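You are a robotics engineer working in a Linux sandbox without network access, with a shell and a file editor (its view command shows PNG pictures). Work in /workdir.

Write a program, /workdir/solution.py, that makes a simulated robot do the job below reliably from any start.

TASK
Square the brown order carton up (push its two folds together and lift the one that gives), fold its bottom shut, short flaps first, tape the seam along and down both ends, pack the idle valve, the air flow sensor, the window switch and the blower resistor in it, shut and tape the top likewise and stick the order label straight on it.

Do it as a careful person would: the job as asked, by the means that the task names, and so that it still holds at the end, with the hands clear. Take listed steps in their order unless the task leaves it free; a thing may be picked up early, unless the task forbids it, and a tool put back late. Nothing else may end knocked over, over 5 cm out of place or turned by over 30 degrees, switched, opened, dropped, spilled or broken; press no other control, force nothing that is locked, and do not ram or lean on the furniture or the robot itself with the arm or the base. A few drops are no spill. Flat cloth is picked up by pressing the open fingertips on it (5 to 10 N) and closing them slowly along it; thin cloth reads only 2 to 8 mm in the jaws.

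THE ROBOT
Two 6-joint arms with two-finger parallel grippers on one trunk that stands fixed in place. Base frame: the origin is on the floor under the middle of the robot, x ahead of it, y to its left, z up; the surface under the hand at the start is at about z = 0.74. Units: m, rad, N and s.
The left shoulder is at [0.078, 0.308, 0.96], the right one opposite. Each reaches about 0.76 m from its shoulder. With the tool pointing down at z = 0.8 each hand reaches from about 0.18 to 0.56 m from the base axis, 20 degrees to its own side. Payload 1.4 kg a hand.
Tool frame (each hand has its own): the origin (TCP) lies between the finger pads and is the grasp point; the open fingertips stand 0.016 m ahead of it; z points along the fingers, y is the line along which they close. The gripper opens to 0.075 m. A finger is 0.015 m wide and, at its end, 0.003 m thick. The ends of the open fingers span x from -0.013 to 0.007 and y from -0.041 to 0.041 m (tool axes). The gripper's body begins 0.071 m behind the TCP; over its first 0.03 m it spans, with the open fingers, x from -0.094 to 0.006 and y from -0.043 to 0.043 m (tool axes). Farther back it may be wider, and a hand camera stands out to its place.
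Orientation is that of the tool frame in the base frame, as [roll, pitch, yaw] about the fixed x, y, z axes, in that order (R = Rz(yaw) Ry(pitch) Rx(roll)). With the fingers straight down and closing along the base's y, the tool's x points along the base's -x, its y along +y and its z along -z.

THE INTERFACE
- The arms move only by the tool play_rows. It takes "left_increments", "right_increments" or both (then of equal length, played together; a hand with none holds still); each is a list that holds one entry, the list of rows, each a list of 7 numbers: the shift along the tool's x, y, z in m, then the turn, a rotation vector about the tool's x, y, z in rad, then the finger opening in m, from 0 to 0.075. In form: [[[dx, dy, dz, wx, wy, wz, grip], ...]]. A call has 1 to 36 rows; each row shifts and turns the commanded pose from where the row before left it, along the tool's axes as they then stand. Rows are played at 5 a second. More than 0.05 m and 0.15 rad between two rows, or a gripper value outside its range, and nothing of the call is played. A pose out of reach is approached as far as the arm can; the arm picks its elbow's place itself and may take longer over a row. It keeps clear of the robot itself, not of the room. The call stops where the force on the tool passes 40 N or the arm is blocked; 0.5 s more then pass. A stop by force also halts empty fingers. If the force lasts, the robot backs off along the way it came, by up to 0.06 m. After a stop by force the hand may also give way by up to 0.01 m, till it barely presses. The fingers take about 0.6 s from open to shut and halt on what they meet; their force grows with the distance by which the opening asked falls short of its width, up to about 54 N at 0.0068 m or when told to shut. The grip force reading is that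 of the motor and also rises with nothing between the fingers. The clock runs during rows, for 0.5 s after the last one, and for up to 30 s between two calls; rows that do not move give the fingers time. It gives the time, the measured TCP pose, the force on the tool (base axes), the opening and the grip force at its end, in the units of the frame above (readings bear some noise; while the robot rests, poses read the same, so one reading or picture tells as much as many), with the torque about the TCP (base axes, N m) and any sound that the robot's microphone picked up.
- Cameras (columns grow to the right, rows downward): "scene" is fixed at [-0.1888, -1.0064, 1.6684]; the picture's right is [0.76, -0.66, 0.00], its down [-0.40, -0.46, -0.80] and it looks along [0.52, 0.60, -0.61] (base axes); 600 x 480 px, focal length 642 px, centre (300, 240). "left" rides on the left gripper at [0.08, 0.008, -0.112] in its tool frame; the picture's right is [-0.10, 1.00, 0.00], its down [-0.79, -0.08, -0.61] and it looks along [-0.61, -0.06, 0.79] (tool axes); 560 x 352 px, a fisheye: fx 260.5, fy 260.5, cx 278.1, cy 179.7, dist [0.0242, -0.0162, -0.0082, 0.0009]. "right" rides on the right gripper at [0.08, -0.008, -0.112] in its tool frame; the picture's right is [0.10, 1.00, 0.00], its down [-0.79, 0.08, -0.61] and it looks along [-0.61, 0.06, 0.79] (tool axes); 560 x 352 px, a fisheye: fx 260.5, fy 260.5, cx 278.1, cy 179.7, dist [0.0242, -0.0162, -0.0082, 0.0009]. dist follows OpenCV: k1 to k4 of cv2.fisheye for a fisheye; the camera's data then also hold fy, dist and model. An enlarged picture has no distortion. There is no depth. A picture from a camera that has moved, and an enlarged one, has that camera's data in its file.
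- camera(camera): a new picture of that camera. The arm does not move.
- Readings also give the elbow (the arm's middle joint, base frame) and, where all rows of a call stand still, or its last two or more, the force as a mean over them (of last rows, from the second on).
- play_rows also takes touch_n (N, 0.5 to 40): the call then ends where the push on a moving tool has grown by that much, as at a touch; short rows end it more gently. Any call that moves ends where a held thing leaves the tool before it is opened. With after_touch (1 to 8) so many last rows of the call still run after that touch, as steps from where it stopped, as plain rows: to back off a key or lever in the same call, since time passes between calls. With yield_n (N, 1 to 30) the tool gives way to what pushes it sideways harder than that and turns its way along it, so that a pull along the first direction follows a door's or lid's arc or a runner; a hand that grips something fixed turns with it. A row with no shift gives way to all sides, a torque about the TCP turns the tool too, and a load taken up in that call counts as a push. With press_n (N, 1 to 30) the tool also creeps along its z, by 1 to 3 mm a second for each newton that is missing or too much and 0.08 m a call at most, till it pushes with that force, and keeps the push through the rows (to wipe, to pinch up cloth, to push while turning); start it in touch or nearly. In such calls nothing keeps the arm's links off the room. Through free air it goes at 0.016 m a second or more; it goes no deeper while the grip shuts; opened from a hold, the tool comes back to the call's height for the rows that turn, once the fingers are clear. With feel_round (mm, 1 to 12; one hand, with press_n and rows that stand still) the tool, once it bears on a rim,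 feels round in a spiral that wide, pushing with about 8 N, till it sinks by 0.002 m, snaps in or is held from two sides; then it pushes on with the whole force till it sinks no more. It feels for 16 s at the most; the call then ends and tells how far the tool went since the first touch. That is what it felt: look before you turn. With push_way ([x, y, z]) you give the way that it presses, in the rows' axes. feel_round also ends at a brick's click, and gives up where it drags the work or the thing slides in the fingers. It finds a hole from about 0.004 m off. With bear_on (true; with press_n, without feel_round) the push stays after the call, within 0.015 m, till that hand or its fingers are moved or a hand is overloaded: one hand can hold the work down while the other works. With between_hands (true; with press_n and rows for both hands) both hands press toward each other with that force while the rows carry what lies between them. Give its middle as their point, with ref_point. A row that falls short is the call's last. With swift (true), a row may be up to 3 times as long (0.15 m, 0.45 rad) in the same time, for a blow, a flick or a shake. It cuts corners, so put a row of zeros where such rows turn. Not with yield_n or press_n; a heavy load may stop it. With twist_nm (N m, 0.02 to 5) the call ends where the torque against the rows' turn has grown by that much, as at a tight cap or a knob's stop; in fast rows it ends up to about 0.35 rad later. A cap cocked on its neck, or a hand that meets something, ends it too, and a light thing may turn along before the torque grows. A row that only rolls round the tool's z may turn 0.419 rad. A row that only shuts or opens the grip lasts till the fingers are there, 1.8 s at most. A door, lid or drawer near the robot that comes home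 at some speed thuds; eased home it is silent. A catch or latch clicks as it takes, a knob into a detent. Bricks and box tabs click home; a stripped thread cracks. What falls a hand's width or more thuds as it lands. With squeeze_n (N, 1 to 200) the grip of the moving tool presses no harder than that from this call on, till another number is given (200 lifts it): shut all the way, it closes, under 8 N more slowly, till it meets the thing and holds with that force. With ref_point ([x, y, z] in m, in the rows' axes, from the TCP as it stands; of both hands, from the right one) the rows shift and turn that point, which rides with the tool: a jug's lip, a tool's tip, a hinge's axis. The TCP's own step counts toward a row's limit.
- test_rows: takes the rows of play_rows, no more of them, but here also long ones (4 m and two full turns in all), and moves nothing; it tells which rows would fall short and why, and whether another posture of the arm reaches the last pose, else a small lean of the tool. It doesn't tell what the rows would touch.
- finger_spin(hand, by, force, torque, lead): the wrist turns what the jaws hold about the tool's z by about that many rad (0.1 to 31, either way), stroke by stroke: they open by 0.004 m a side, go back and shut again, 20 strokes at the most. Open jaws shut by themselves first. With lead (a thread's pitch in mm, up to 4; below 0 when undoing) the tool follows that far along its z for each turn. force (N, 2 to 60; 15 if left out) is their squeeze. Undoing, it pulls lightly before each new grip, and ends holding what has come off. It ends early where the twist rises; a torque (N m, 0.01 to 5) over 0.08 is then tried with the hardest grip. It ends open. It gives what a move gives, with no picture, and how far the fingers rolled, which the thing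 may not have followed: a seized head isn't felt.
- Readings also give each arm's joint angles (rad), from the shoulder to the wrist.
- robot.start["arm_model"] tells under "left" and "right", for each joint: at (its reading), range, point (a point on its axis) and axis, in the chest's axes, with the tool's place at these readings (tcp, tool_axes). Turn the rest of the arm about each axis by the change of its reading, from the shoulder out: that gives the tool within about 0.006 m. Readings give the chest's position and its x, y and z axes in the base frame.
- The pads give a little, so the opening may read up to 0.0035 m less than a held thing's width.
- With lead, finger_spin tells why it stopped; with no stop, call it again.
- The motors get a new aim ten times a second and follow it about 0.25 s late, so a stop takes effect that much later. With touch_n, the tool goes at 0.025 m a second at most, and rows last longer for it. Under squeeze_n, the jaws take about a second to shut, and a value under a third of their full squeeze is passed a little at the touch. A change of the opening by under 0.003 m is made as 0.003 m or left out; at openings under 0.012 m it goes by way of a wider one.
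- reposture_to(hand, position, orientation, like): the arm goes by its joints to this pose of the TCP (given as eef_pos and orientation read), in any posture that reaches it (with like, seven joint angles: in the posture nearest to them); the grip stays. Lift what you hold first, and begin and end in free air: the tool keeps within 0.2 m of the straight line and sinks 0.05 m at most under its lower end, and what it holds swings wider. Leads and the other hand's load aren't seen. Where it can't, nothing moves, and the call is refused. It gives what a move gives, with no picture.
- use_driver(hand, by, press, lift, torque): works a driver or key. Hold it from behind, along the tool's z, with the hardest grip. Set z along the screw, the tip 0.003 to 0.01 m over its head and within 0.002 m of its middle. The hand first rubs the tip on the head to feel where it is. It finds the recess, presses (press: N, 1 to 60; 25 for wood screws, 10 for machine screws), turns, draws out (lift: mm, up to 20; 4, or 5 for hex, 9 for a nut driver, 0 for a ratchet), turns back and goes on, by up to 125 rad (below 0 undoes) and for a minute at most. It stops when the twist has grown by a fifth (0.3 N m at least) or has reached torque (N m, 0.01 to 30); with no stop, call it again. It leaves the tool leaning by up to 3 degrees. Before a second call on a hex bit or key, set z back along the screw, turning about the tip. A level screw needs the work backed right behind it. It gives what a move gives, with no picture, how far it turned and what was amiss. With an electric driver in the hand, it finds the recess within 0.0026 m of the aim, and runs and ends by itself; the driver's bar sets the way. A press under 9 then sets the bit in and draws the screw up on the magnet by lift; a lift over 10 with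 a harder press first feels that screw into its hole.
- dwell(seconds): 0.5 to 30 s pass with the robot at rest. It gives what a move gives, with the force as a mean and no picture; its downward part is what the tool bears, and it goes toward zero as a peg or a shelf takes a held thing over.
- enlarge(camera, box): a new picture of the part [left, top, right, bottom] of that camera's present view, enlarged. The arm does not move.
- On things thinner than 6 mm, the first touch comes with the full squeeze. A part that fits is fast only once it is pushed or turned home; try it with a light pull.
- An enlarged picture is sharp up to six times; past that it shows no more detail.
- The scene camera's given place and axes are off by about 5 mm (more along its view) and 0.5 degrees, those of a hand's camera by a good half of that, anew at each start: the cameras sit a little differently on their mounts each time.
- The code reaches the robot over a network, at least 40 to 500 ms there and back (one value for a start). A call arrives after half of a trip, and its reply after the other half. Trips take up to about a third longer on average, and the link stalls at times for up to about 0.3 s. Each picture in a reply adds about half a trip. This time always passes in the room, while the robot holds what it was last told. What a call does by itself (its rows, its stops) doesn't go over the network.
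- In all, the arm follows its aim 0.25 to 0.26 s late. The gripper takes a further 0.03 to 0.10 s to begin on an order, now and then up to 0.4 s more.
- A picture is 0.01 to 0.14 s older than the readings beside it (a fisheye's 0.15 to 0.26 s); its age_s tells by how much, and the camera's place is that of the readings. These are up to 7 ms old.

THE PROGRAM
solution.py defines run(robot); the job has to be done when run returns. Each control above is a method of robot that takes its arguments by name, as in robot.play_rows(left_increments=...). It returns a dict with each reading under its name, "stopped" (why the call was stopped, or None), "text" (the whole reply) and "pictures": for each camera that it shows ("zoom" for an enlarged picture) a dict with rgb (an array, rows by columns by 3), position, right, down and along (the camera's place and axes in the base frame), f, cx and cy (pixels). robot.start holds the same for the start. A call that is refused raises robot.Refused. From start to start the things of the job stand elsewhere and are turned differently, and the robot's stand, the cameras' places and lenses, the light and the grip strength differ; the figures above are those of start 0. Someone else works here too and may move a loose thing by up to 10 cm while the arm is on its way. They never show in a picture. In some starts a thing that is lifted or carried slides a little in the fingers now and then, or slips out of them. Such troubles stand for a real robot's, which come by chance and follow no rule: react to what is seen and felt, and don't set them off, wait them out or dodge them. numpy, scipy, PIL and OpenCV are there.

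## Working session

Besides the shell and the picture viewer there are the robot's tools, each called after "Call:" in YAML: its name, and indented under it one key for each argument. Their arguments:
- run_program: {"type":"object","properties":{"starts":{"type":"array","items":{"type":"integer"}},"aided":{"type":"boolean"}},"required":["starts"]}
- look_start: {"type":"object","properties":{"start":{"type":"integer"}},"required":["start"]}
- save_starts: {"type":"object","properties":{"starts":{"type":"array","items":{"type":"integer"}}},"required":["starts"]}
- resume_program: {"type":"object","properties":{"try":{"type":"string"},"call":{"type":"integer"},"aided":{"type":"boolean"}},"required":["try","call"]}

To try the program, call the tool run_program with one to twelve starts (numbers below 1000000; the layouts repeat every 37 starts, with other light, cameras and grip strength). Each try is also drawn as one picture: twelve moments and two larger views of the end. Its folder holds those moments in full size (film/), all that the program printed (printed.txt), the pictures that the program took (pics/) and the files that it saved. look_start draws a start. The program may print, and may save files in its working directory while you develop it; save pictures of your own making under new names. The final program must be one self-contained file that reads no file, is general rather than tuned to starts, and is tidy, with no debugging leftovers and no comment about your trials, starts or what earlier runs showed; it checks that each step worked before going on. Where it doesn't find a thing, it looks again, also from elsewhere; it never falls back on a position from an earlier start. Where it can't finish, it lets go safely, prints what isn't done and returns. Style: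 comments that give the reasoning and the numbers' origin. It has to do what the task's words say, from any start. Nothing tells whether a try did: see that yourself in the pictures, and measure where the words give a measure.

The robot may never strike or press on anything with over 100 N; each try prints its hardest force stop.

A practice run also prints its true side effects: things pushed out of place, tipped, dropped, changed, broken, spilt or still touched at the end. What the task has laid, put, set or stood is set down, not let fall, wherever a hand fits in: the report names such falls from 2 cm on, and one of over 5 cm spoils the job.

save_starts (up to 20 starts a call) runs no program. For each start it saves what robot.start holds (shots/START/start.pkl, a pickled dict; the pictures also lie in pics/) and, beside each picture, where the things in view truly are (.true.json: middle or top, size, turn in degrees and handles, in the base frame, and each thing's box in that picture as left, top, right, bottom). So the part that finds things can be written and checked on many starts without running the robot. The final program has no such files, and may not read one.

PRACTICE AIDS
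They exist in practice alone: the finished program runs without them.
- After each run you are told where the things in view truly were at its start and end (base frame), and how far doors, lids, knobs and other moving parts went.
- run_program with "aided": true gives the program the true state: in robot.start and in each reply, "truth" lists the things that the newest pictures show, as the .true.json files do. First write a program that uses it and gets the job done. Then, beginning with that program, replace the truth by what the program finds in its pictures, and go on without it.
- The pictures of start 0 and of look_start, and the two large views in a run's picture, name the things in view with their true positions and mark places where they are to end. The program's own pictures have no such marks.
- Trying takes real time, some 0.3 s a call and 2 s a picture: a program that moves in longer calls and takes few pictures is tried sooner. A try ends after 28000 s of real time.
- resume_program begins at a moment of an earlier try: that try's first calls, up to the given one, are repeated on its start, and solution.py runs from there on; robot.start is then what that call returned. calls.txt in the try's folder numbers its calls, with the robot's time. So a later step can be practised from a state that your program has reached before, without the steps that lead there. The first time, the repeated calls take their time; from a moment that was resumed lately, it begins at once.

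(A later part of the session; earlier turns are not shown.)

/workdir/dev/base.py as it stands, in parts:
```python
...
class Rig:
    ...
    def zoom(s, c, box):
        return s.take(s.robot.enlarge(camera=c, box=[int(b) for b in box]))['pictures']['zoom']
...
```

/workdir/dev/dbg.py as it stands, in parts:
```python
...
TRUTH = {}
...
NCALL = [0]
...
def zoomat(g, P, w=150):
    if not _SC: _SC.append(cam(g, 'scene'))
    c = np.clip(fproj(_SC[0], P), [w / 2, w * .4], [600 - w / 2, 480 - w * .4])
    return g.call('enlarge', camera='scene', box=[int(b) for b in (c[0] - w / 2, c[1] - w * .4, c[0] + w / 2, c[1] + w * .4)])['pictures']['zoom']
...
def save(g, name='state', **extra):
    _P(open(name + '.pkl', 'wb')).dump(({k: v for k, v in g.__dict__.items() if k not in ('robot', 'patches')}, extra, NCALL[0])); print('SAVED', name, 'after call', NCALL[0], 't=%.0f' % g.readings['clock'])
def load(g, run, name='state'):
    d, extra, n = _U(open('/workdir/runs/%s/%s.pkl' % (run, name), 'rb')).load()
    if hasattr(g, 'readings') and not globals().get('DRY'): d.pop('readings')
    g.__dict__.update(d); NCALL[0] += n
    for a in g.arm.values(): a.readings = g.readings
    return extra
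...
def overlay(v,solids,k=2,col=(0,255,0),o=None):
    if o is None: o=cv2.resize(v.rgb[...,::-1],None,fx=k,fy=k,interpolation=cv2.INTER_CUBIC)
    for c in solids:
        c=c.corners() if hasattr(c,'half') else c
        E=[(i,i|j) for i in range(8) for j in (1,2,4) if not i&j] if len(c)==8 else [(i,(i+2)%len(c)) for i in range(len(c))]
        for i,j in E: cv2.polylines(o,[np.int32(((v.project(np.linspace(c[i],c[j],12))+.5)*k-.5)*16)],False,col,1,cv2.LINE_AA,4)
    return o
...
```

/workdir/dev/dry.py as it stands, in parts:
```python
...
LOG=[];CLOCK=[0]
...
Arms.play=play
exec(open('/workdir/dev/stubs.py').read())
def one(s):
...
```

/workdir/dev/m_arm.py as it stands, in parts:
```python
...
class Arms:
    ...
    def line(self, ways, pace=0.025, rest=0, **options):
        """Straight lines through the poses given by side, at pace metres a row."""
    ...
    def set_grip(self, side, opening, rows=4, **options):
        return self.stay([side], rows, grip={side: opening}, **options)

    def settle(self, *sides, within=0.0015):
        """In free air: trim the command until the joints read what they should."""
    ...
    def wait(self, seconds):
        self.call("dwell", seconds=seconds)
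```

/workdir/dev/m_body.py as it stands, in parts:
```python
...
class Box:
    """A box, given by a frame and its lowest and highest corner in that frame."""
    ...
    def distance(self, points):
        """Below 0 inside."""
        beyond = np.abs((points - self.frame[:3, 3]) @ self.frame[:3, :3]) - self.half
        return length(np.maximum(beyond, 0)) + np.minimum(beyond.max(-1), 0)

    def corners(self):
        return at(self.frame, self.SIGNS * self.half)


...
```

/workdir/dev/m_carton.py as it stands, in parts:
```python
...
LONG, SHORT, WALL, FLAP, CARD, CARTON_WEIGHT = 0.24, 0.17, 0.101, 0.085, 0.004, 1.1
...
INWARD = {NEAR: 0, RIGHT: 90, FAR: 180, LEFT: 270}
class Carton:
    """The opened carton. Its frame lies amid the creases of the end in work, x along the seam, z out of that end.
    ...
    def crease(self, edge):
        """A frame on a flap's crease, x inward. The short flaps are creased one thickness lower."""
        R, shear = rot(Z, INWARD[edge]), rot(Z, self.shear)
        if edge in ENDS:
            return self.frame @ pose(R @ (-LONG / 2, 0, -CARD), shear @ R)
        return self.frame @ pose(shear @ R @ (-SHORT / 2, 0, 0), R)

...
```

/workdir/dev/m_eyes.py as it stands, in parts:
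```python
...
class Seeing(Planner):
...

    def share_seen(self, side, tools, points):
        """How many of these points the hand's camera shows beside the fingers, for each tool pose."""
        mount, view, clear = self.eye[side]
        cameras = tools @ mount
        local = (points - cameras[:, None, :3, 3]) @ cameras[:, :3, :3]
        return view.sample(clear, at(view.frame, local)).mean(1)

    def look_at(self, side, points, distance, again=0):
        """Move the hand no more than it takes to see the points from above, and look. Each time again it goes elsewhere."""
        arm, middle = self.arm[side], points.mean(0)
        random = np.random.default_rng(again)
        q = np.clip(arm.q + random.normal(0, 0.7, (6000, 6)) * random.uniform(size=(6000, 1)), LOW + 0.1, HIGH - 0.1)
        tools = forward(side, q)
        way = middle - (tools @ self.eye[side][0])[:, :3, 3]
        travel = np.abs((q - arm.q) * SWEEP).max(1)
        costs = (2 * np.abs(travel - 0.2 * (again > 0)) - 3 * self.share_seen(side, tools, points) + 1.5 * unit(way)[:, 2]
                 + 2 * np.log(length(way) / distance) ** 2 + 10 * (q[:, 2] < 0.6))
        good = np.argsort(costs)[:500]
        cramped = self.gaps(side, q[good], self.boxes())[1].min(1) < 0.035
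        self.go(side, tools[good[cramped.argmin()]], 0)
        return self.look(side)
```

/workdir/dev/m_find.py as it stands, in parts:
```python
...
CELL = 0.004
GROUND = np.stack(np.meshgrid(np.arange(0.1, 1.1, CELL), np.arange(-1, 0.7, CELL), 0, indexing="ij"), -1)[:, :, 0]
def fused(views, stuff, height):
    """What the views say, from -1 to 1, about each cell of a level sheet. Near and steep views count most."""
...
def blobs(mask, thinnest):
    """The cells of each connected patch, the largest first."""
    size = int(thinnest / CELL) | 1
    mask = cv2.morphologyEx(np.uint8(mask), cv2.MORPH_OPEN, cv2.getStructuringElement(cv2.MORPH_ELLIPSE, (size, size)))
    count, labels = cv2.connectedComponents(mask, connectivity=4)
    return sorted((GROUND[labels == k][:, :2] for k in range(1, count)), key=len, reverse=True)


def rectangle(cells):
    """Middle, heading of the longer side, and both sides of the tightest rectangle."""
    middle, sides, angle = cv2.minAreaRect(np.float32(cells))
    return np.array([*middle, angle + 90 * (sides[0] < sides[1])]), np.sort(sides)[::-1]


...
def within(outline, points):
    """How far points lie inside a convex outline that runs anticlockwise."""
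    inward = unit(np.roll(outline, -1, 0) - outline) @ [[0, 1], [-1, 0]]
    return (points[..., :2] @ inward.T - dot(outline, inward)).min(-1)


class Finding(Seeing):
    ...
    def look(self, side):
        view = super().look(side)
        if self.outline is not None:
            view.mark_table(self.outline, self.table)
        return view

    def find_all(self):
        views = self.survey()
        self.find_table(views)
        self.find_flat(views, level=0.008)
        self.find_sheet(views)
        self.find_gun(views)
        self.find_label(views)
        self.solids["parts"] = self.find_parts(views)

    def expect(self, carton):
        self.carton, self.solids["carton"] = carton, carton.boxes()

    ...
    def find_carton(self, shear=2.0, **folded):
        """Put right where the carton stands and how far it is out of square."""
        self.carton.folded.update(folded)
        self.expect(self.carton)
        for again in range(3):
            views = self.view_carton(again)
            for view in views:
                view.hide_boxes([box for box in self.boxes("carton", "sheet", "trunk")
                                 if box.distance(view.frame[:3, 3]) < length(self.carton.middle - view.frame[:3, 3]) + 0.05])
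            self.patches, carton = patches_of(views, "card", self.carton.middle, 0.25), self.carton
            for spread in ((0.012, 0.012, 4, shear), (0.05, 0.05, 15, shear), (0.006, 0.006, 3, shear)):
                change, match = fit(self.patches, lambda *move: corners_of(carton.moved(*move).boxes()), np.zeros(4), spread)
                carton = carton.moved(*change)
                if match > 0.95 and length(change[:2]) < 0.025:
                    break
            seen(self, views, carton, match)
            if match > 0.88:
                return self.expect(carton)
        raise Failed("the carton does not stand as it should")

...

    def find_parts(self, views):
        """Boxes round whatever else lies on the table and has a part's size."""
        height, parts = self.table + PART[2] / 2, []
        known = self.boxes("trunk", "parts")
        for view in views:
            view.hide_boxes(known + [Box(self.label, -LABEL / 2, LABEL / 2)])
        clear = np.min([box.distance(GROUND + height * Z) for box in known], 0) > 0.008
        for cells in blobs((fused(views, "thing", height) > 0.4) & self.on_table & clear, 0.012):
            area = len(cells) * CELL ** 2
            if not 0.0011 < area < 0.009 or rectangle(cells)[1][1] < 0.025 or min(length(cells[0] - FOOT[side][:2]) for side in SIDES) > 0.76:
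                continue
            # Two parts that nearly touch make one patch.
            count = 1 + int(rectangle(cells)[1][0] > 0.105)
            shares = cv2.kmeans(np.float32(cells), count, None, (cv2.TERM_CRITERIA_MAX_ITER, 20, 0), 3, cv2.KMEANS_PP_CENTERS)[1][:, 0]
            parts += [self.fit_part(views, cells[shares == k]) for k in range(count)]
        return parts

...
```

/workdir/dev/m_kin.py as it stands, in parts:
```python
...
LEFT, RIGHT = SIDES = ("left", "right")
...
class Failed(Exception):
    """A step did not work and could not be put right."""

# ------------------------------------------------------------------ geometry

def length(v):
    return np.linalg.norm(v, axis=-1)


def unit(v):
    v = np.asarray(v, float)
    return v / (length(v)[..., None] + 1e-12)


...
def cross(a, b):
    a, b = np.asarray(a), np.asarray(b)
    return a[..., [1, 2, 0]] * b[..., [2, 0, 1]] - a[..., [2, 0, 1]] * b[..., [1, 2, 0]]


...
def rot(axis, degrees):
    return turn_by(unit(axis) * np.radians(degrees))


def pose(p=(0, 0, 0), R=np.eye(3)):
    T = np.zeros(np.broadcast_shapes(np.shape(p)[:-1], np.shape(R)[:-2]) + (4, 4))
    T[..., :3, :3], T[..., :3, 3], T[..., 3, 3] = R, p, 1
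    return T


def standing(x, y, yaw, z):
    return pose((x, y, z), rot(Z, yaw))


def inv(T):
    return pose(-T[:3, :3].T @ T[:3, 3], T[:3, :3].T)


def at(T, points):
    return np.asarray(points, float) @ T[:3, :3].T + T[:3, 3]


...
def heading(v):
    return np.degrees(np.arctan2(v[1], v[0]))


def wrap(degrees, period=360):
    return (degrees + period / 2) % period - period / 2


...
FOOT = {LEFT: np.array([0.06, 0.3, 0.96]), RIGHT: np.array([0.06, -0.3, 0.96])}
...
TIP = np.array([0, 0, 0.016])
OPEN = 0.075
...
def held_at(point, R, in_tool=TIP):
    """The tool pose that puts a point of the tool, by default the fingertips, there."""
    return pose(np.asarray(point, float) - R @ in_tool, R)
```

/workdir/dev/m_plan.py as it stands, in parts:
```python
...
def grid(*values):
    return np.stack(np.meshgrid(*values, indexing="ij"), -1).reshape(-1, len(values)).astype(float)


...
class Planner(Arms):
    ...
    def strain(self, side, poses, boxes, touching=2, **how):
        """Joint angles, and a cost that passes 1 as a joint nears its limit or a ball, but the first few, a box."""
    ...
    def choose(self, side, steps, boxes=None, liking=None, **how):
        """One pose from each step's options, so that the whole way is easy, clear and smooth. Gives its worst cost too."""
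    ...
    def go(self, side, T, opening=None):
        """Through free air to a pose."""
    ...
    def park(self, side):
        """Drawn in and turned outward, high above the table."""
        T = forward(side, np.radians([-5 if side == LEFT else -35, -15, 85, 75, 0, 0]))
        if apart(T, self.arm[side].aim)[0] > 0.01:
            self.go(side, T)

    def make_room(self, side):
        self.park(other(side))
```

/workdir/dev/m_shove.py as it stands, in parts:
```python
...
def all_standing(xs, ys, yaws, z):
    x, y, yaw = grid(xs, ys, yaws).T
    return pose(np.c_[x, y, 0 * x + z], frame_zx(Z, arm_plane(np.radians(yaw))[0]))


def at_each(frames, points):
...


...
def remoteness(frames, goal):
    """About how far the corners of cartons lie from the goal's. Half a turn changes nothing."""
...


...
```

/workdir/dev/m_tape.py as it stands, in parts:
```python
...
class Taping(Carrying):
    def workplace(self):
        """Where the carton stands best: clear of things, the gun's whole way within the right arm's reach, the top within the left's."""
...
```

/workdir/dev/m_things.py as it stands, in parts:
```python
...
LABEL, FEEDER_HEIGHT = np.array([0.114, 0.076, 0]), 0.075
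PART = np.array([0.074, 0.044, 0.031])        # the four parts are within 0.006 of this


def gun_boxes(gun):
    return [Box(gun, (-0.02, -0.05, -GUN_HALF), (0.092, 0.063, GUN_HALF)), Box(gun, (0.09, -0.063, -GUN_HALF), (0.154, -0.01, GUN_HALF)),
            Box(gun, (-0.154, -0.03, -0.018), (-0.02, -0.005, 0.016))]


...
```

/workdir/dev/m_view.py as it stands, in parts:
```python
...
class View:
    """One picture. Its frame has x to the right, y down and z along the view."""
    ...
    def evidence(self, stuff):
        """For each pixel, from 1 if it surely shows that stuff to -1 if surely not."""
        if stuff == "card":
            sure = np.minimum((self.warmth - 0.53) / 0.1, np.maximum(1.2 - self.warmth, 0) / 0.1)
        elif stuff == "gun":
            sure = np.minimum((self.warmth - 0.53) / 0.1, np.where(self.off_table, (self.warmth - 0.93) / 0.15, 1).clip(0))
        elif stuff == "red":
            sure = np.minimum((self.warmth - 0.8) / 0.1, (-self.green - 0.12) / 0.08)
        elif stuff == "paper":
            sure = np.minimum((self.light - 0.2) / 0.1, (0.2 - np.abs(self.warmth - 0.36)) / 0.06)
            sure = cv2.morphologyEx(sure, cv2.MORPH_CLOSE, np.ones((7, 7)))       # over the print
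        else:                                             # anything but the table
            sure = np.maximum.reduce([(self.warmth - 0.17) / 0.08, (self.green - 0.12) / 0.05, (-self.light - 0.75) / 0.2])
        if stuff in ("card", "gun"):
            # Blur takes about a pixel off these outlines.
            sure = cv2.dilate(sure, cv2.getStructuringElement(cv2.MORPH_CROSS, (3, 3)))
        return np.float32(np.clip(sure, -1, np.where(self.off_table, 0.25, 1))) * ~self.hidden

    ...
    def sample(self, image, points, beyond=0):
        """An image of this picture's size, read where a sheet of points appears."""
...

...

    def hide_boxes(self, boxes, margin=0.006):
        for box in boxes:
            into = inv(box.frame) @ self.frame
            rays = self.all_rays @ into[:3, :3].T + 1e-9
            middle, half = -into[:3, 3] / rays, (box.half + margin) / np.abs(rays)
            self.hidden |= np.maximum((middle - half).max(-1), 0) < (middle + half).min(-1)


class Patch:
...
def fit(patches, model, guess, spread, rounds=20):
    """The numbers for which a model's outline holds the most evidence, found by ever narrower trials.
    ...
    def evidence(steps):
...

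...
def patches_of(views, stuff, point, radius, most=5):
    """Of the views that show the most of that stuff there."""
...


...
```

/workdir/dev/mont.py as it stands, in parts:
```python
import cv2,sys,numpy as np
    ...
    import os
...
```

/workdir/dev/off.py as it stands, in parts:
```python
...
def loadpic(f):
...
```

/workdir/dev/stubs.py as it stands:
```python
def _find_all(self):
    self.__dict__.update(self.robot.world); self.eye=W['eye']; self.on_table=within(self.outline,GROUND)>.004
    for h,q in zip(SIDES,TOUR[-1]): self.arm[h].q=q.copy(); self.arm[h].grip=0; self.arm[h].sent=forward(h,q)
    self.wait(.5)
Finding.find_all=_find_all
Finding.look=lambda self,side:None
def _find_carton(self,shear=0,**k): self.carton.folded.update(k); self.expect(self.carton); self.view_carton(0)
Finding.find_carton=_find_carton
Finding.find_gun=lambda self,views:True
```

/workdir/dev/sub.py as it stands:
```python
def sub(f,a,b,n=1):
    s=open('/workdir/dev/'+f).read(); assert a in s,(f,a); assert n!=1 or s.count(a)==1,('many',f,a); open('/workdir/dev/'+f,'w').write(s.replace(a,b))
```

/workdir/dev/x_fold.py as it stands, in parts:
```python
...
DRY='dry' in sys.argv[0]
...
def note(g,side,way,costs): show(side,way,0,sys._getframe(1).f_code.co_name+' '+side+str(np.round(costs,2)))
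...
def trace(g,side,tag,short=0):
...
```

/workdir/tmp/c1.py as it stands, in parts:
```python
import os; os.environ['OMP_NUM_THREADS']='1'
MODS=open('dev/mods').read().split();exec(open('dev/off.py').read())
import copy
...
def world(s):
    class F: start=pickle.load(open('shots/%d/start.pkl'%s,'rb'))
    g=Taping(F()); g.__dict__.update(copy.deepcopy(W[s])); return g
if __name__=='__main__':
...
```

```bash
cd /workdir && python3 - <<'P'
exec(open('/workdir/dev/sub.py').read())
sub('m_body.py','''    def corners(self):''','''    def entry(self, starts, ways, margin=0.0):
        """After how many of their ways rays enter the box; infinite where they miss it."""
        ways = ways @ self.frame[:3, :3] + 1e-9
        middle, half = (self.frame[:3, 3] - starts) @ self.frame[:3, :3] / ways, (self.half + margin) / np.abs(ways)
        first = np.maximum((middle - half).max(-1), 0)
        return np.where(first < (middle + half).min(-1), first, np.inf)

    def corners(self):''')
sub('m_view.py','''            into = inv(box.frame) @ self.frame
            rays = self.all_rays @ into[:3, :3].T + 1e-9
            middle, half = -into[:3, 3] / rays, (box.half + margin) / np.abs(rays)
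            self.hidden |= np.maximum((middle - half).max(-1), 0) < (middle + half).min(-1)
''','''            self.hidden |= box.entry(self.frame[:3, 3], self.all_rays @ self.frame[:3, :3].T, margin) < nearer
''')
sub('m_view.py','def hide_boxes(self, boxes, margin=0.006):','def hide_boxes(self, boxes, margin=0.006, nearer=np.inf):')
sub('m_view.py','''        if stuff in ("card", "gun"):
''','''        if stuff == "part":                               # none of the four is brown, but for the yellow numbers on them
            sure = cv2.morphologyEx(np.minimum(sure, (0.58 - self.warmth) / 0.08), cv2.MORPH_CLOSE, np.ones((3, 3)))
        if stuff in ("card", "gun"):
''')
sub('m_eyes.py','''        cameras = tools @ mount
        local = (points - cameras[:, None, :3, 3]) @ cameras[:, :3, :3]
        return view.sample(clear, at(view.frame, local)).mean(1)
''','''        cameras = tools @ mount
        ways = points - cameras[:, None, :3, 3]
        shown = view.sample(clear, at(view.frame, ways @ cameras[:, :3, :3]))
        for box in past:
            shown *= box.entry(cameras[:, None, :3, 3], ways) > 1
        return shown.mean(1)
''')
sub('m_eyes.py','''    def share_seen(self, side, tools, points):
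        """How many of these points the hand's camera shows beside the fingers, for each tool pose."""''','''    def share_seen(self, side, tools, points, past=()):
        """How many of these points the hand's camera shows, past the fingers and some boxes, for each tool pose."""''')
sub('m_eyes.py','def look_at(self, side, points, distance, again=0):','def look_at(self, side, points, distance, again=0, past=()):')
sub('m_eyes.py','self.share_seen(side, tools, points) + 1.5','self.share_seen(side, tools, points, past) + 1.5')
sub('m_things.py','''PART = np.array([0.074, 0.044, 0.031])        # the four parts are within 0.006 of this
''','''PART = np.array([0.074, 0.044, 0.031])        # the four parts are within 0.006 of this


def part_box(place, size=PART + 0.006):
    """A part's frame lies on the table under its middle."""
    return Box(place, np.multiply(size, (-0.5, -0.5, 0)), np.multiply(size, (0.5, 0.5, 1)))
''')
s=open('dev/m_find.py').read(); i=s.index('    def find_parts(')
s=s[:i]+'''    def expect_parts(self, parts):
        self.parts, self.solids["parts"] = list(parts), [*map(part_box, parts)]

    def find_parts(self, views, count):
        """Whatever else lies on the table and has a part's size. Tells whether there are that many."""
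        height, found = self.table + PART[2] / 2, []
        known = self.boxes("trunk", "parts")
        for view in views:
            view.hide_boxes(known + [Box(self.label, -LABEL / 2, LABEL / 2)])
        clear = np.min([box.distance(GROUND + height * Z) for box in known], 0) > 0.008
        for cells in blobs((fused(views, "part", height) > 0.4) & self.on_table & clear, 0.012):
            sides = rectangle(cells)[1]
            if 0.0011 < len(cells) * CELL ** 2 < 0.009 and sides[1] > 0.025 and min(length(cells[0] - FOOT[side][:2]) for side in SIDES) < 0.85:
                # Two parts that nearly touch make one patch.
                shares = cv2.kmeans(np.float32(cells), 1 + int(sides[0] > 0.105), None, (cv2.TERM_CRITERIA_MAX_ITER, 20, 0), 3,
                                    cv2.KMEANS_PP_CENTERS)[1][:, 0]
                for own in (cells[shares == k] for k in set(shares)):
                    found.append(self.fit_part(views, standing(*own.mean(0), heading(np.linalg.eigh(np.cov(own.T))[1][:, 1]), self.table)))
        seen_parts(self, views, found)
        self.expect_parts([part for part, match in sorted(found, key=lambda fitted: -fitted[1])[:count] if match > 0.6])
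        return len(self.parts) == count

    def fit_part(self, views, guess):
        found, match = fit(patches_of(views, "part", at(guess, PART[2] / 2 * Z), 0.075),
                           lambda x, y, yaw, *size: [part_box(guess @ standing(x, y, yaw, 0), size).corners()],
                           np.r_[0, 0, 0, PART - 0.01 * Y], (0.004, 0.004, 12, 0.002, 0.005, 0.002))
        return guess @ standing(*found[:3], 0), match
'''
s=s.replace('''self.solids["parts"] = self.find_parts(views)''','self.find_parts(views, 4)')
s=s.replace('''view.hide_boxes([box for box in self.boxes("carton", "sheet", "trunk")
                                 if box.distance(view.frame[:3, 3]) < length(self.carton.middle - view.frame[:3, 3]) + 0.05])''','''view.hide_boxes(self.boxes("carton", "sheet", "trunk"), nearer=length(self.carton.middle - view.frame[:3, 3]) + 0.08)''')
open('dev/m_find.py','w').write(s)
open('dev/x_fold.py','a').write('''
NAMES=('idle valve','air flow sensor','window switch','blower resistor')
def seen_parts(g,views,found):
    print('  parts [%d]'%NCALL[0],' | '.join('%.3f %.3f y%d m%.2f'%(*p[:2,3],wrap(heading(p[:3,0]),180),m) for p,m in found))
    if len(views)<5: cv2.imwrite('part%04d.jpg'%NCALL[0],np.hstack([overlay(v,[part_box(p,PART) for p,m in found],1) for v in views]))
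def parts_true(g):
    if DRY: return
    print('   true',' | '.join('%s %s y%d t%d'%(n[0],(at(inv(g.carton.frame),TRUTH[n]['centre'])*1000).round(),wrap(TRUTH[n]['yaw']-heading(g.carton.frame[:3,0]),180),TRUTH[n].get('tilt',0)) for n in NAMES if n in TRUTH))
''')
open('dev/m_pack.py','w').write('''
# ------------------------------------------------------------------ packing
# With its camera the hand is nearly as long as the carton. Only the right one reaches all of the
# bottom, and only with some grips. So a part that it cannot take that way is first laid ready for it.

def tilted(yaw, roll, pitch):
    return Rotation.from_euler("ZXY", np.c_[yaw, roll, pitch], degrees=True).as_matrix()


PART_GRIPS = held_at(0.01 * Z, tilted(*grid((0, 180), (0, -10, 10), range(120, 241, 10)).T))
PART_BALLS = np.array([[x, 0, PART[2] / 2, PART[1] / 2] for x in (-0.02, 0.02)])
FLOOR = grid(np.arange(-0.112, 0.113, CELL), np.arange(-0.076, 0.077, CELL), [2 * CARD - WALL - CARD / 2])


class Packing(Taping):

    def look_for_parts(self, count, near):
        """Round the places where parts were last known to be."""
        points = at_each(np.array(near), 0.07 * Box.SIGNS[::2] * (1, 1, 0)).reshape(-1, 3) * (1, 1, 0) + self.table * Z
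        views = []
        for again in range(6):
            views.append(self.look_at(SIDES[again % 3 == 2], points, 0.4, again, self.boxes("trunk", "parts", "sheet", "gun")))
            if self.find_parts(views, count):
                return True
        return False

    def look_inside(self):
        """The points of the carton's bottom that something lies on."""
        floor = at(self.carton.frame, FLOOR)
        view = self.look_at(RIGHT, floor[::97], 0.33, past=self.solids["carton"])
        taken = view.sample(cv2.erode(view.evidence("part"), np.ones((3, 3))), floor[None] + 0.02 * Z)[0] > 0.3
        cv2.imwrite('part%04d.jpg'%NCALL[0],overlay(view,self.solids["carton"],1)); print('taken', taken.sum()*CELL**2); parts_true(self)
        return FLOOR[taken]

    def shaft(self):
        """The carton with thick walls, which cannot slip between the hand's balls."""
        return [Box(self.carton.crease(edge), (-0.06, -0.14, -WALL), (CARD / 2, 0.14, FLAP)) for edge in INWARD] + self.boxes("carton")

    def plan_stowing(self, taken):
        """For each grip the best tool pose in a free corner, and its cost. The part may come down a little tilted."""
        x, y, yaw, roll, pitch = grid((-0.066, -0.052, 0.052, 0.066), (-0.034, -0.024, 0.034, 0.044), (-14, 0, 14), (-9, 0, 9), (-9, 0, 9)).T
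        height = FLOOR[0, 2] + 0.002 + np.radians(np.abs(np.c_[pitch, roll])) @ PART[:2] / 2
        places = pose(np.c_[x, y, height], tilted(yaw, roll, pitch))
        under = np.abs(at_each(np.linalg.inv(places), taken))
        liking = (((under[..., :2] < PART[:2] / 2 + 0.008).all(-1).sum(1) / 15) ** 2 + (yaw / 30) ** 2 + (roll / 20) ** 2 + (pitch / 20) ** 2
                  + 30 * (0.11 - np.abs(x) - np.abs(y)))
        poses, costs = self.carton.frame @ places @ PART_GRIPS[:, None], []
        for options in poses:
            costs.append(self.strain(RIGHT, options, self.shaft(), opening=0.055, alone=True)[1] + liking)
        return poses[np.arange(len(poses)), np.argmin(costs, 1)], np.min(costs, 1)

    def part_costs(self, side, places, grips, but):
        """How hard each grip is on a part in each place, with one part out of the way."""
        poses, boxes = (places[:, None] @ grips).reshape(-1, 4, 4), [box for box in self.boxes() if box is not self.solids["parts"][but]]
        costs = [self.strain(side, pose(z * Z) @ poses, boxes, touching=0, opening=0.07, alone=True)[1] for z in (0, 0.055)]
        return np.maximum(*costs).reshape(len(places), -1)

    def take_part(self, side, k, grip):
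        """Gives the tool's pose, or None if the part is not where it was or is not held."""
        arm, part = self.arm[side], self.parts[k]
        self.make_room(side)
        self.go(side, pose(0.055 * Z) @ part @ grip, 0.07)
        self.settle(side, within=0.003)
        self.expect_parts(self.parts[:k] + self.parts[k + 1:])
        view = self.look(side)
        view.hide_boxes(self.boxes("trunk"), margin=0)
        found, match = self.fit_part([view], part)
        seen_parts(self, [view], [(found, match), (part, 0)])
        if match < 0.7 or remoteness(found, part) > 0.06:
            raise Missed(part)
        self.line({side: [pose(0.04 * Z) @ found @ grip, found @ grip]}, pace=0.012)
        self.set_grip(side, 0, 7, squeeze_n=30)
        arm.load = np.c_[at(inv(grip), PART_BALLS[:, :3]), PART_BALLS[:, 3]]
        self.line({side: pose(0.05 * Z) @ found @ grip}, pace=0.012)
        print('gap', arm.gap)

    def set_part_down(self, side, way):
        """Down along these poses, open just enough, and back."""
        arm = self.arm[side]
        self.go(side, way[0])
        self.settle(side)
        self.line({side: way[1:]}, pace=0.01)
        trace(self, side, 'down %.4f' % arm.gap); TRACE and zoomat(self, arm.tip + .08 * Z, 220)
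        arm.load = arm.load[:0]
        self.set_grip(side, min(max(arm.gap, 0.04) + 0.016, OPEN))
        self.line({side: way[-2::-1]}, pace=0.014)

    def stow(self, T):
        """Straight up from the pose in the carton. Higher up the hand has to lean away from its shoulder."""
        tip = at(T, TIP)
        outward = unit((tip - FOOT[RIGHT]) * (1, 1, 0))
        options = np.array([held_at(tip + share * (self.carton.middle - tip) * (1, 1, 0), rot(cross(outward, Z), lean) @ T[:3, :3])
                            for share in (0, 0.2, 0.4, 0.6) for lean in range(0, 41, 4)])
        steps = [pose(z * Z) @ options for z in (0.205, 0.16, 0.12, 0.08, 0.04)] + [T[None]]
        way, cost = self.choose(RIGHT, steps, [self.shaft()] * len(steps), opening=0.055, alone=True)
        note(self, RIGHT, way, [cost])
        self.set_part_down(RIGHT, way)

    def lay_ready(self, picks, wanted):
        """Move the part that is easiest to take to where the right hand can take it with one of the wanted grips."""
        side = min(SIDES, key=lambda side: picks[side].min())
        k = picks[side].min(1).argmin()
        first, second = np.argsort(picks[side][k])[:10], np.argsort(wanted)[:4]
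        places = all_standing(np.arange(0.2, 0.6, 0.03), np.arange(-0.3, 0.25, 0.03), range(0, 360, 20), self.table)
        others = [box for box in self.boxes() if box is not self.solids["parts"][k]] + [Box(self.carton.frame, FLOOR[0], FLOOR[-1])]
        places = places[np.min([box.distance(places[:, :3, 3]) for box in others] + [within(self.outline, places[:, :3, 3])], 0) > 0.055]
        setting = self.part_costs(side, places, PART_GRIPS[first], k) + picks[side][k, first]
        costs = setting.min(1) + (self.part_costs(RIGHT, places, PART_GRIPS[second], k) + wanted[second]).min(1)
        best = (costs + remoteness(places, self.parts[k])).argmin()
        grip = PART_GRIPS[first[setting[best].argmin()]]
        note(self, side, [places[best] @ grip], [costs[best] - wanted.min()])
        self.take_part(side, k, grip)
        self.set_part_down(side, [pose(z * Z) @ places[best] @ grip for z in (0.05, 0.001)])
        self.expect_parts(self.parts + [places[best]])

    def pack(self):
        packed, taken = 0, FLOOR[:0]
        poses, wanted = self.plan_stowing(taken)
        for _ in range(20):
            picks = {side: np.vstack([self.part_costs(side, part[None], PART_GRIPS, k) for k, part in enumerate(self.parts)]) for side in SIDES}
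            costs = picks[RIGHT] + wanted
            k, grip = np.unravel_index(costs.argmin(), costs.shape)
            if costs.min() > wanted.min() + 2.5:
                self.lay_ready(picks, wanted)
                continue
            note(self, RIGHT, [poses[grip]], [costs.min()])
            self.take_part(RIGHT, k, PART_GRIPS[grip])
            self.stow(poses[grip])
            packed += 1
            taken = self.look_inside()
            self.find_carton(0.5)
            if packed == 4:
                return
            poses, wanted = self.plan_stowing(taken)
        raise Failed("not all parts are packed")
''')
sub('m_kin.py','''# ------------------------------------------------------------------ geometry''','''class Missed(Failed):
    """A thing was not where it had been seen, or has left the jaws."""


# ------------------------------------------------------------------ geometry''')
open('dev/mods','w').write('m_kin m_arm m_body m_plan m_view m_eyes m_carton m_things m_find m_shove m_erect m_fold m_carry m_tape m_pack dbg x_fold\n')
sub('stubs.py',"    self.wait(.5)","    self.wait(.5); self.expect_parts([pose((*b.frame[:2,3],self.table),b.frame[:3,:3]) for b in self.solids['parts']])")
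sub('stubs.py',"Finding.look=lambda self,side:None","""class NoView:
    def hide_boxes(self,*a,**k): pass
Finding.look=lambda self,side:NoView()
Finding.fit_part=lambda self,v,guess:(guess,1)
seen_parts=lambda *a:None
_stow=Packing.stow
def stow(self,T):
    _stow(self,T); P=inv(self.carton.frame)@T; P=standing(*at(P,TIP)[:2],heading(P[:3,1])+90,FLOOR[0,2])
    self._taken=np.vstack([getattr(self,'_taken',FLOOR[:0]),FLOOR[part_box(P,PART).distance(FLOOR+.01*Z)<0]]); LOG.append('[%d %d]'%tuple(P[:2,3]*1000))
Packing.stow=stow
def _inside(self): self.look_at(RIGHT,at(self.carton.frame,FLOOR)[::97],.33,past=self.solids['carton']); return self._taken
Packing.look_inside=_inside""")
P
sed -i 's/g=Taping(F())/g=Packing(F())/' tmp/c1.py
cat > tmp/run.py <<'P'
def run(robot):
    global TRACE
    TRACE=not DRY
    g=Packing(robot)
    try:
        if DRY:
            g.find_all(); g.expect(Carton(pose((.45,-.2,g.table+.103)),.103)); g.park(LEFT); g.park(RIGHT); g.expect(Carton(g.workplace(),.103))
        else:
            load(g,RUN,'placed'); g.expect_parts([pose((*b.frame[:2,3],g.table),b.frame[:3,:3]) for b in g.solids['parts']])
        g.pack(); save(g,'packed')
    except Failed as e:
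        if DRY: raise
        print('FAILED',e)
RUN='067_start1'
P
dev/mk.sh $(cat dev/mods) < tmp/run.py && timeout 550 python3 dev/dry.py 1 12 -v
```

```text
1: workplR 0.9, packR 2.5, stowR 1.4, [65 32], packR 4.3, stowR 1.5, [64 -24], lay_reR 3.0, packR 4.2, stowR 1.5, [-52 42], lay_reL 2.7, packR 4.6, stowR 3.1, [-64 -32], [packed] => ok (sim 263 cpu 14)
12: workplR 0.0, lay_reL 3.0, packR 2.9, stowR 1.4, [66 32], lay_reL 3.1, packR 3.3, stowR 0.9, [-64 42], lay_reL 2.0, packR 3.4, stowR 1.5, [67 -22], lay_reL 6.7, packR 4.5, stowR 3.8, [-65 -32], [packed] => ok (sim 291 cpu 15)
```

Call:
resume_program:
  try: "067_start1"
  call: 320
  aided: true

```text
start 1: the program ran to its end; ended at 743 s after 44 calls; force stops 0; side effects: none; picture: runs/069_start1/film.png
truly, at the start (base frame, m): brown order carton middle [0.459, -0.215, 0.743], turned -92.0 degrees; idle valve middle [0.513, 0.012, 0.759], turned -91.0 degrees; brown order carton inside top [0.414, -0.214, 0.829], turned -92.0 degrees; air flow sensor middle [0.324, -0.033, 0.754], turned 9.0 degrees; window switch middle [0.33, 0.112, 0.756], turned 68.0 degrees; blower resistor middle [0.428, 0.127, 0.756], turned 120.0 degrees; order label middle [0.618, 0.024, 0.816], turned -92.0 degrees; brown order carton left bottom flap middle [0.37, -0.177, 0.749], turned to 0.0 degrees (shut 90.0, open 0.0); brown order carton front bottom flap middle [0.365, -0.212, 0.743], turned to 0.0 degrees (shut 90.0, open 0.0); brown order carton left wall middle [0.46, -0.18, 0.749], turned to 2.0 degrees (shut 90.0, open 0.0); brown order carton back bottom flap middle [0.359, -0.382, 0.752], turned to 0.0 degrees (shut 90.0, open 0.0); brown order carton back wall middle [0.452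, -0.385, 0.752], turned to 178.0 degrees (shut 90.0, open 0.0); brown order carton right bottom flap middle [0.361, -0.417, 0.746], turned to -0.0 degrees (shut 90.0, open 0.0); brown order carton left top flap middle [0.55, -0.184, 0.749], turned to 0.0 degrees (shut 90.0, open 0.0); brown order carton front top flap middle [0.553, -0.219, 0.743], turned to 0.0 degrees (shut 90.0, open 0.0); brown order carton right wall middle [0.451, -0.421, 0.746], turned to 2.0 degrees (shut 90.0, open 0.0)
truly, at the end (base frame, m): brown order carton middle [0.518, -0.118, 0.793], turned -42.0 degrees; idle valve middle [0.513, 0.012, 0.759], turned -91.0 degrees; air flow sensor middle [0.324, -0.033, 0.754], turned 9.0 degrees; window switch middle [0.533, -0.199, 0.764], turned -41.0 degrees; order label middle [0.618, 0.024, 0.816], turned -92.0 degrees; brown order carton left wall middle [0.371, -0.104, 0.793], turned to 88.5 degrees (shut 90.0, open 0.0); brown order carton left top flap middle [0.372, -0.105, 0.883], turned to 1.1 degrees (shut 90.0, open 0.0); brown order carton left bottom flap middle [0.404, -0.132, 0.746], turned to 89.9 degrees (shut 90.0, open 0.0); brown order carton front bottom flap middle [0.49, -0.151, 0.743], turned to 90.2 degrees (shut 90.0, open 0.0); brown order carton front top flap middle [0.518, -0.119, 0.887], turned to 0.3 degrees (shut 90.0, open 0.0); brown order carton back bottom flap middle [0.435, -0.219, 0.743], turned to 90.2 degrees (shut 90.0, open 0.0); brown order carton back wall middle [0.406, -0.251, 0.793], turned to 91.5 degrees (shut 90.0, open 0.0); brown order carton back top flap middle [0.406, -0.251, 0.887], turned to -0.5 degrees (shut 90.0, open 0.0); brown order carton right bottom flap middle [0.52,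 -0.238, 0.746], turned to 89.9 degrees (shut 90.0, open 0.0); brown order carton right wall middle [0.553, -0.266, 0.793], turned to 88.5 degrees (shut 90.0, open 0.0); brown order carton right top flap middle [0.554, -0.266, 0.883], turned to -0.2 degrees (shut 90.0, open 0.0)
truly, parts that move: brown order carton left bottom flap turns from 90 (shut) to 0 (open) degrees: 0 at the start, 0 to 89.9 on the way, 89.9 at the end; brown order carton front bottom flap turns from 90 (shut) to 0 (open) degrees: 0 at the start, 0 to 90.2 on the way, 90.2 at the end; brown order carton left wall turns from 90 (shut) to 0 (open) degrees: 2 at the start, 2 to 88.5 on the way, 88.5 at the end; brown order carton back bottom flap turns from 90 (shut) to 0 (open) degrees: 0 at the start, 0 to 90.2 on the way, 90.2 at the end; brown order carton back wall turns from 90 (shut) to 0 (open) degrees: 178 at the start, 91.5 to 178 on the way, 91.5 at the end; brown order carton right bottom flap turns from 90 (shut) to 0 (open) degrees: -0 at the start, -0 to 89.9 on the way, 89.9 at the end; brown order carton left top flap turns from 90 (shut) to 0 (open) degrees: 0 at the start, 0 to 1.1 on the way, 1.1 at the end; brown order carton front top flap turns from 90 (shut) to 0 (open) degrees: 0 at the start, 0 to 0.3 on the way, 0.3 at the end
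pack right[2.56] [(24, -21, 56)]
  parts [324] 0.323 0.121 y68 m0.95 | 0.322 0.117 y69 m0.00
gap 0.0393
stow right[1.38] [(32, -22, 57), (28, -21, 57), (24, -21, 57), (28, -21, 56), (28, -21, 56), (24, -21, 56)]
   r down 0.0393 err [3. 1. 0.] [-6. -1.  0.]
taken 0.003568
   true i [-84. 175. -80.] y-49 t0 | a [-195.   16.  -85.] y50 t0 | w [ 71.  31. -75.] y0 t0 | b [-224.  205.  -83.] y-18 t0
  box [ 0.462 -0.185  0.793] yaw -41.1 z [-0. -0.  1.]
  seen [341] t=674 match 0.977 [ 0.46  -0.18   0.788] yaw -40.2 shear 1.1 moved [ 1. -5.] | true bbf=90 fbf=90 lbf=90 rbf=90 lw=88 [-2.  5. -5.] 0.9
pack right[4.] [(18, -26, 35)]
  parts [346] 0.414 0.135 y-59 m0.80 | 0.418 0.132 y-60 m0.00
gap 0.036
stow right[1.7] [(26, -28, 35), (21, -28, 37), (17, -27, 37), (18, -26, 35), (18, -26, 35), (18, -26, 35)]
   r down 0.0359 err [-2. -1.  0.] [1. 1. 0.]
taken 0.004432
   true i [-83. 181. -80.] y-50 t0 | a [-198.   24.  -85.] y49 t0 | w [ 68.  32. -75.] y0 t0 | b [ 68. -27. -76.] y12 t0
  box [ 0.462 -0.185  0.793] yaw -41.1 z [-0. -0.  1.]
  seen [360] t=726 match 0.964 [ 0.469 -0.181  0.788] yaw -42.7 shear 0.6 moved [ 9. -1.] | true bbf=90 fbf=90 lbf=90 rbf=90 lw=88 [ 7.  4. -5.] -1.6
lay_ready left[3.01] [(2, 10, 104)]
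  parts [364] 0.318 -0.029 y11 m0.54 | 0.316 -0.028 y10 m0.00
FAILED [[-0.9819  0.1895  0.      0.3164]
 [-0.1895 -0.9819  0.     -0.0282]
 [ 0.      0.      1.      0.7355]
 [ 0.      0.      0.      1.    ]]
```

```bash
cd /workdir && python3 - <<'P'
import cv2,glob,numpy as np
F=sorted(glob.glob('runs/069_start1/part*.jpg'))+sorted(glob.glob('runs/069_start1/seen*.jpg'))[-1:]
I=[cv2.imread(f)[:,:560] for f in F]+[cv2.resize(cv2.imread(f),(560,352)) for f in sorted(glob.glob('runs/069_start1/pics/*zoom.png'))]
I+=[I[0]*0]*(9-len(I))
cv2.imwrite('tmp/a.png',np.vstack([np.hstack(I[k:k+3]) for k in (0,3,6)]))
P
```

```text
(no output)
```

View /workdir/tmp/a.png

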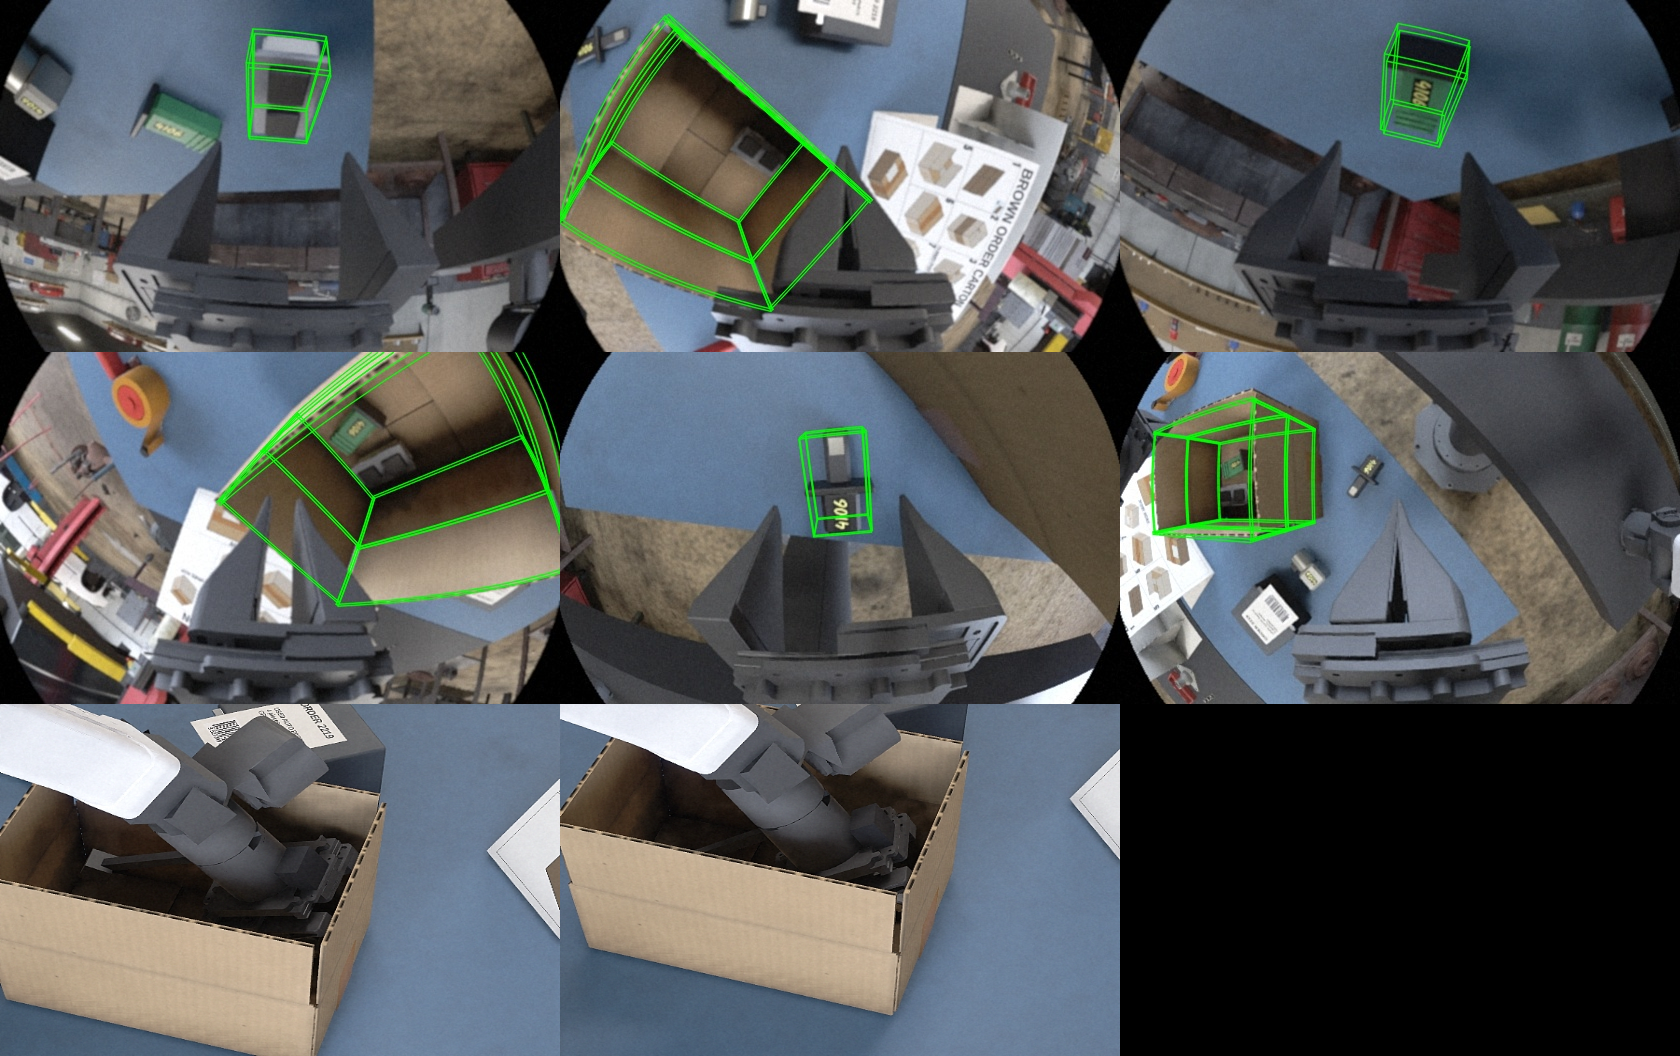

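```bash
cd /workdir && ls runs/069_start1/pics/*.png | tr '\n' ' ' | sed 's#runs/069_start1/pics/##g'; cat > tmp/e1.py <<'P'
MODS=open('dev/mods').read().split()+['lay'];exec(open('dev/off.py').read())
def V(f): return View('left',loadpic(f))
def col(a,lo,hi): return cv2.applyColorMap(np.uint8(np.clip((a-lo)/(hi-lo),0,1)*255),cv2.COLORMAP_TURBO)
def gray(e): return cv2.cvtColor(np.uint8(127+127*e),cv2.COLOR_GRAY2BGR)
if __name__=='__main__':
    out=[]
    for f in sys.argv[1:]:
        f,st=f.split(':'); v=V(f); out.append(np.hstack([v.rgb[...,::-1],col(v.warmth,0,1),gray(v.evidence(st))]))
    o=np.vstack(out); o[:12,560:1120]=col(np.tile(np.floor(np.linspace(0,.999,560)*10)/10+.05,(12,1)),0,1); cv2.imwrite('tmp/a.png',o)
P
```

```text
367_right.png 371_right.png 381_scene.png 382_zoom.png 386_right.png 388_left.png 389_right.png 394_right.png 402_zoom.png 406_right.png 408_left.png 409_right.png 414_left.png 
```

```bash
cd /workdir && p=runs/069_start1/pics; python3 tmp/e1.py $p/394_right.png:part $p/414_left.png:part $p/408_left.png:card $p/406_right.png:part
```

```text
(no output)
```

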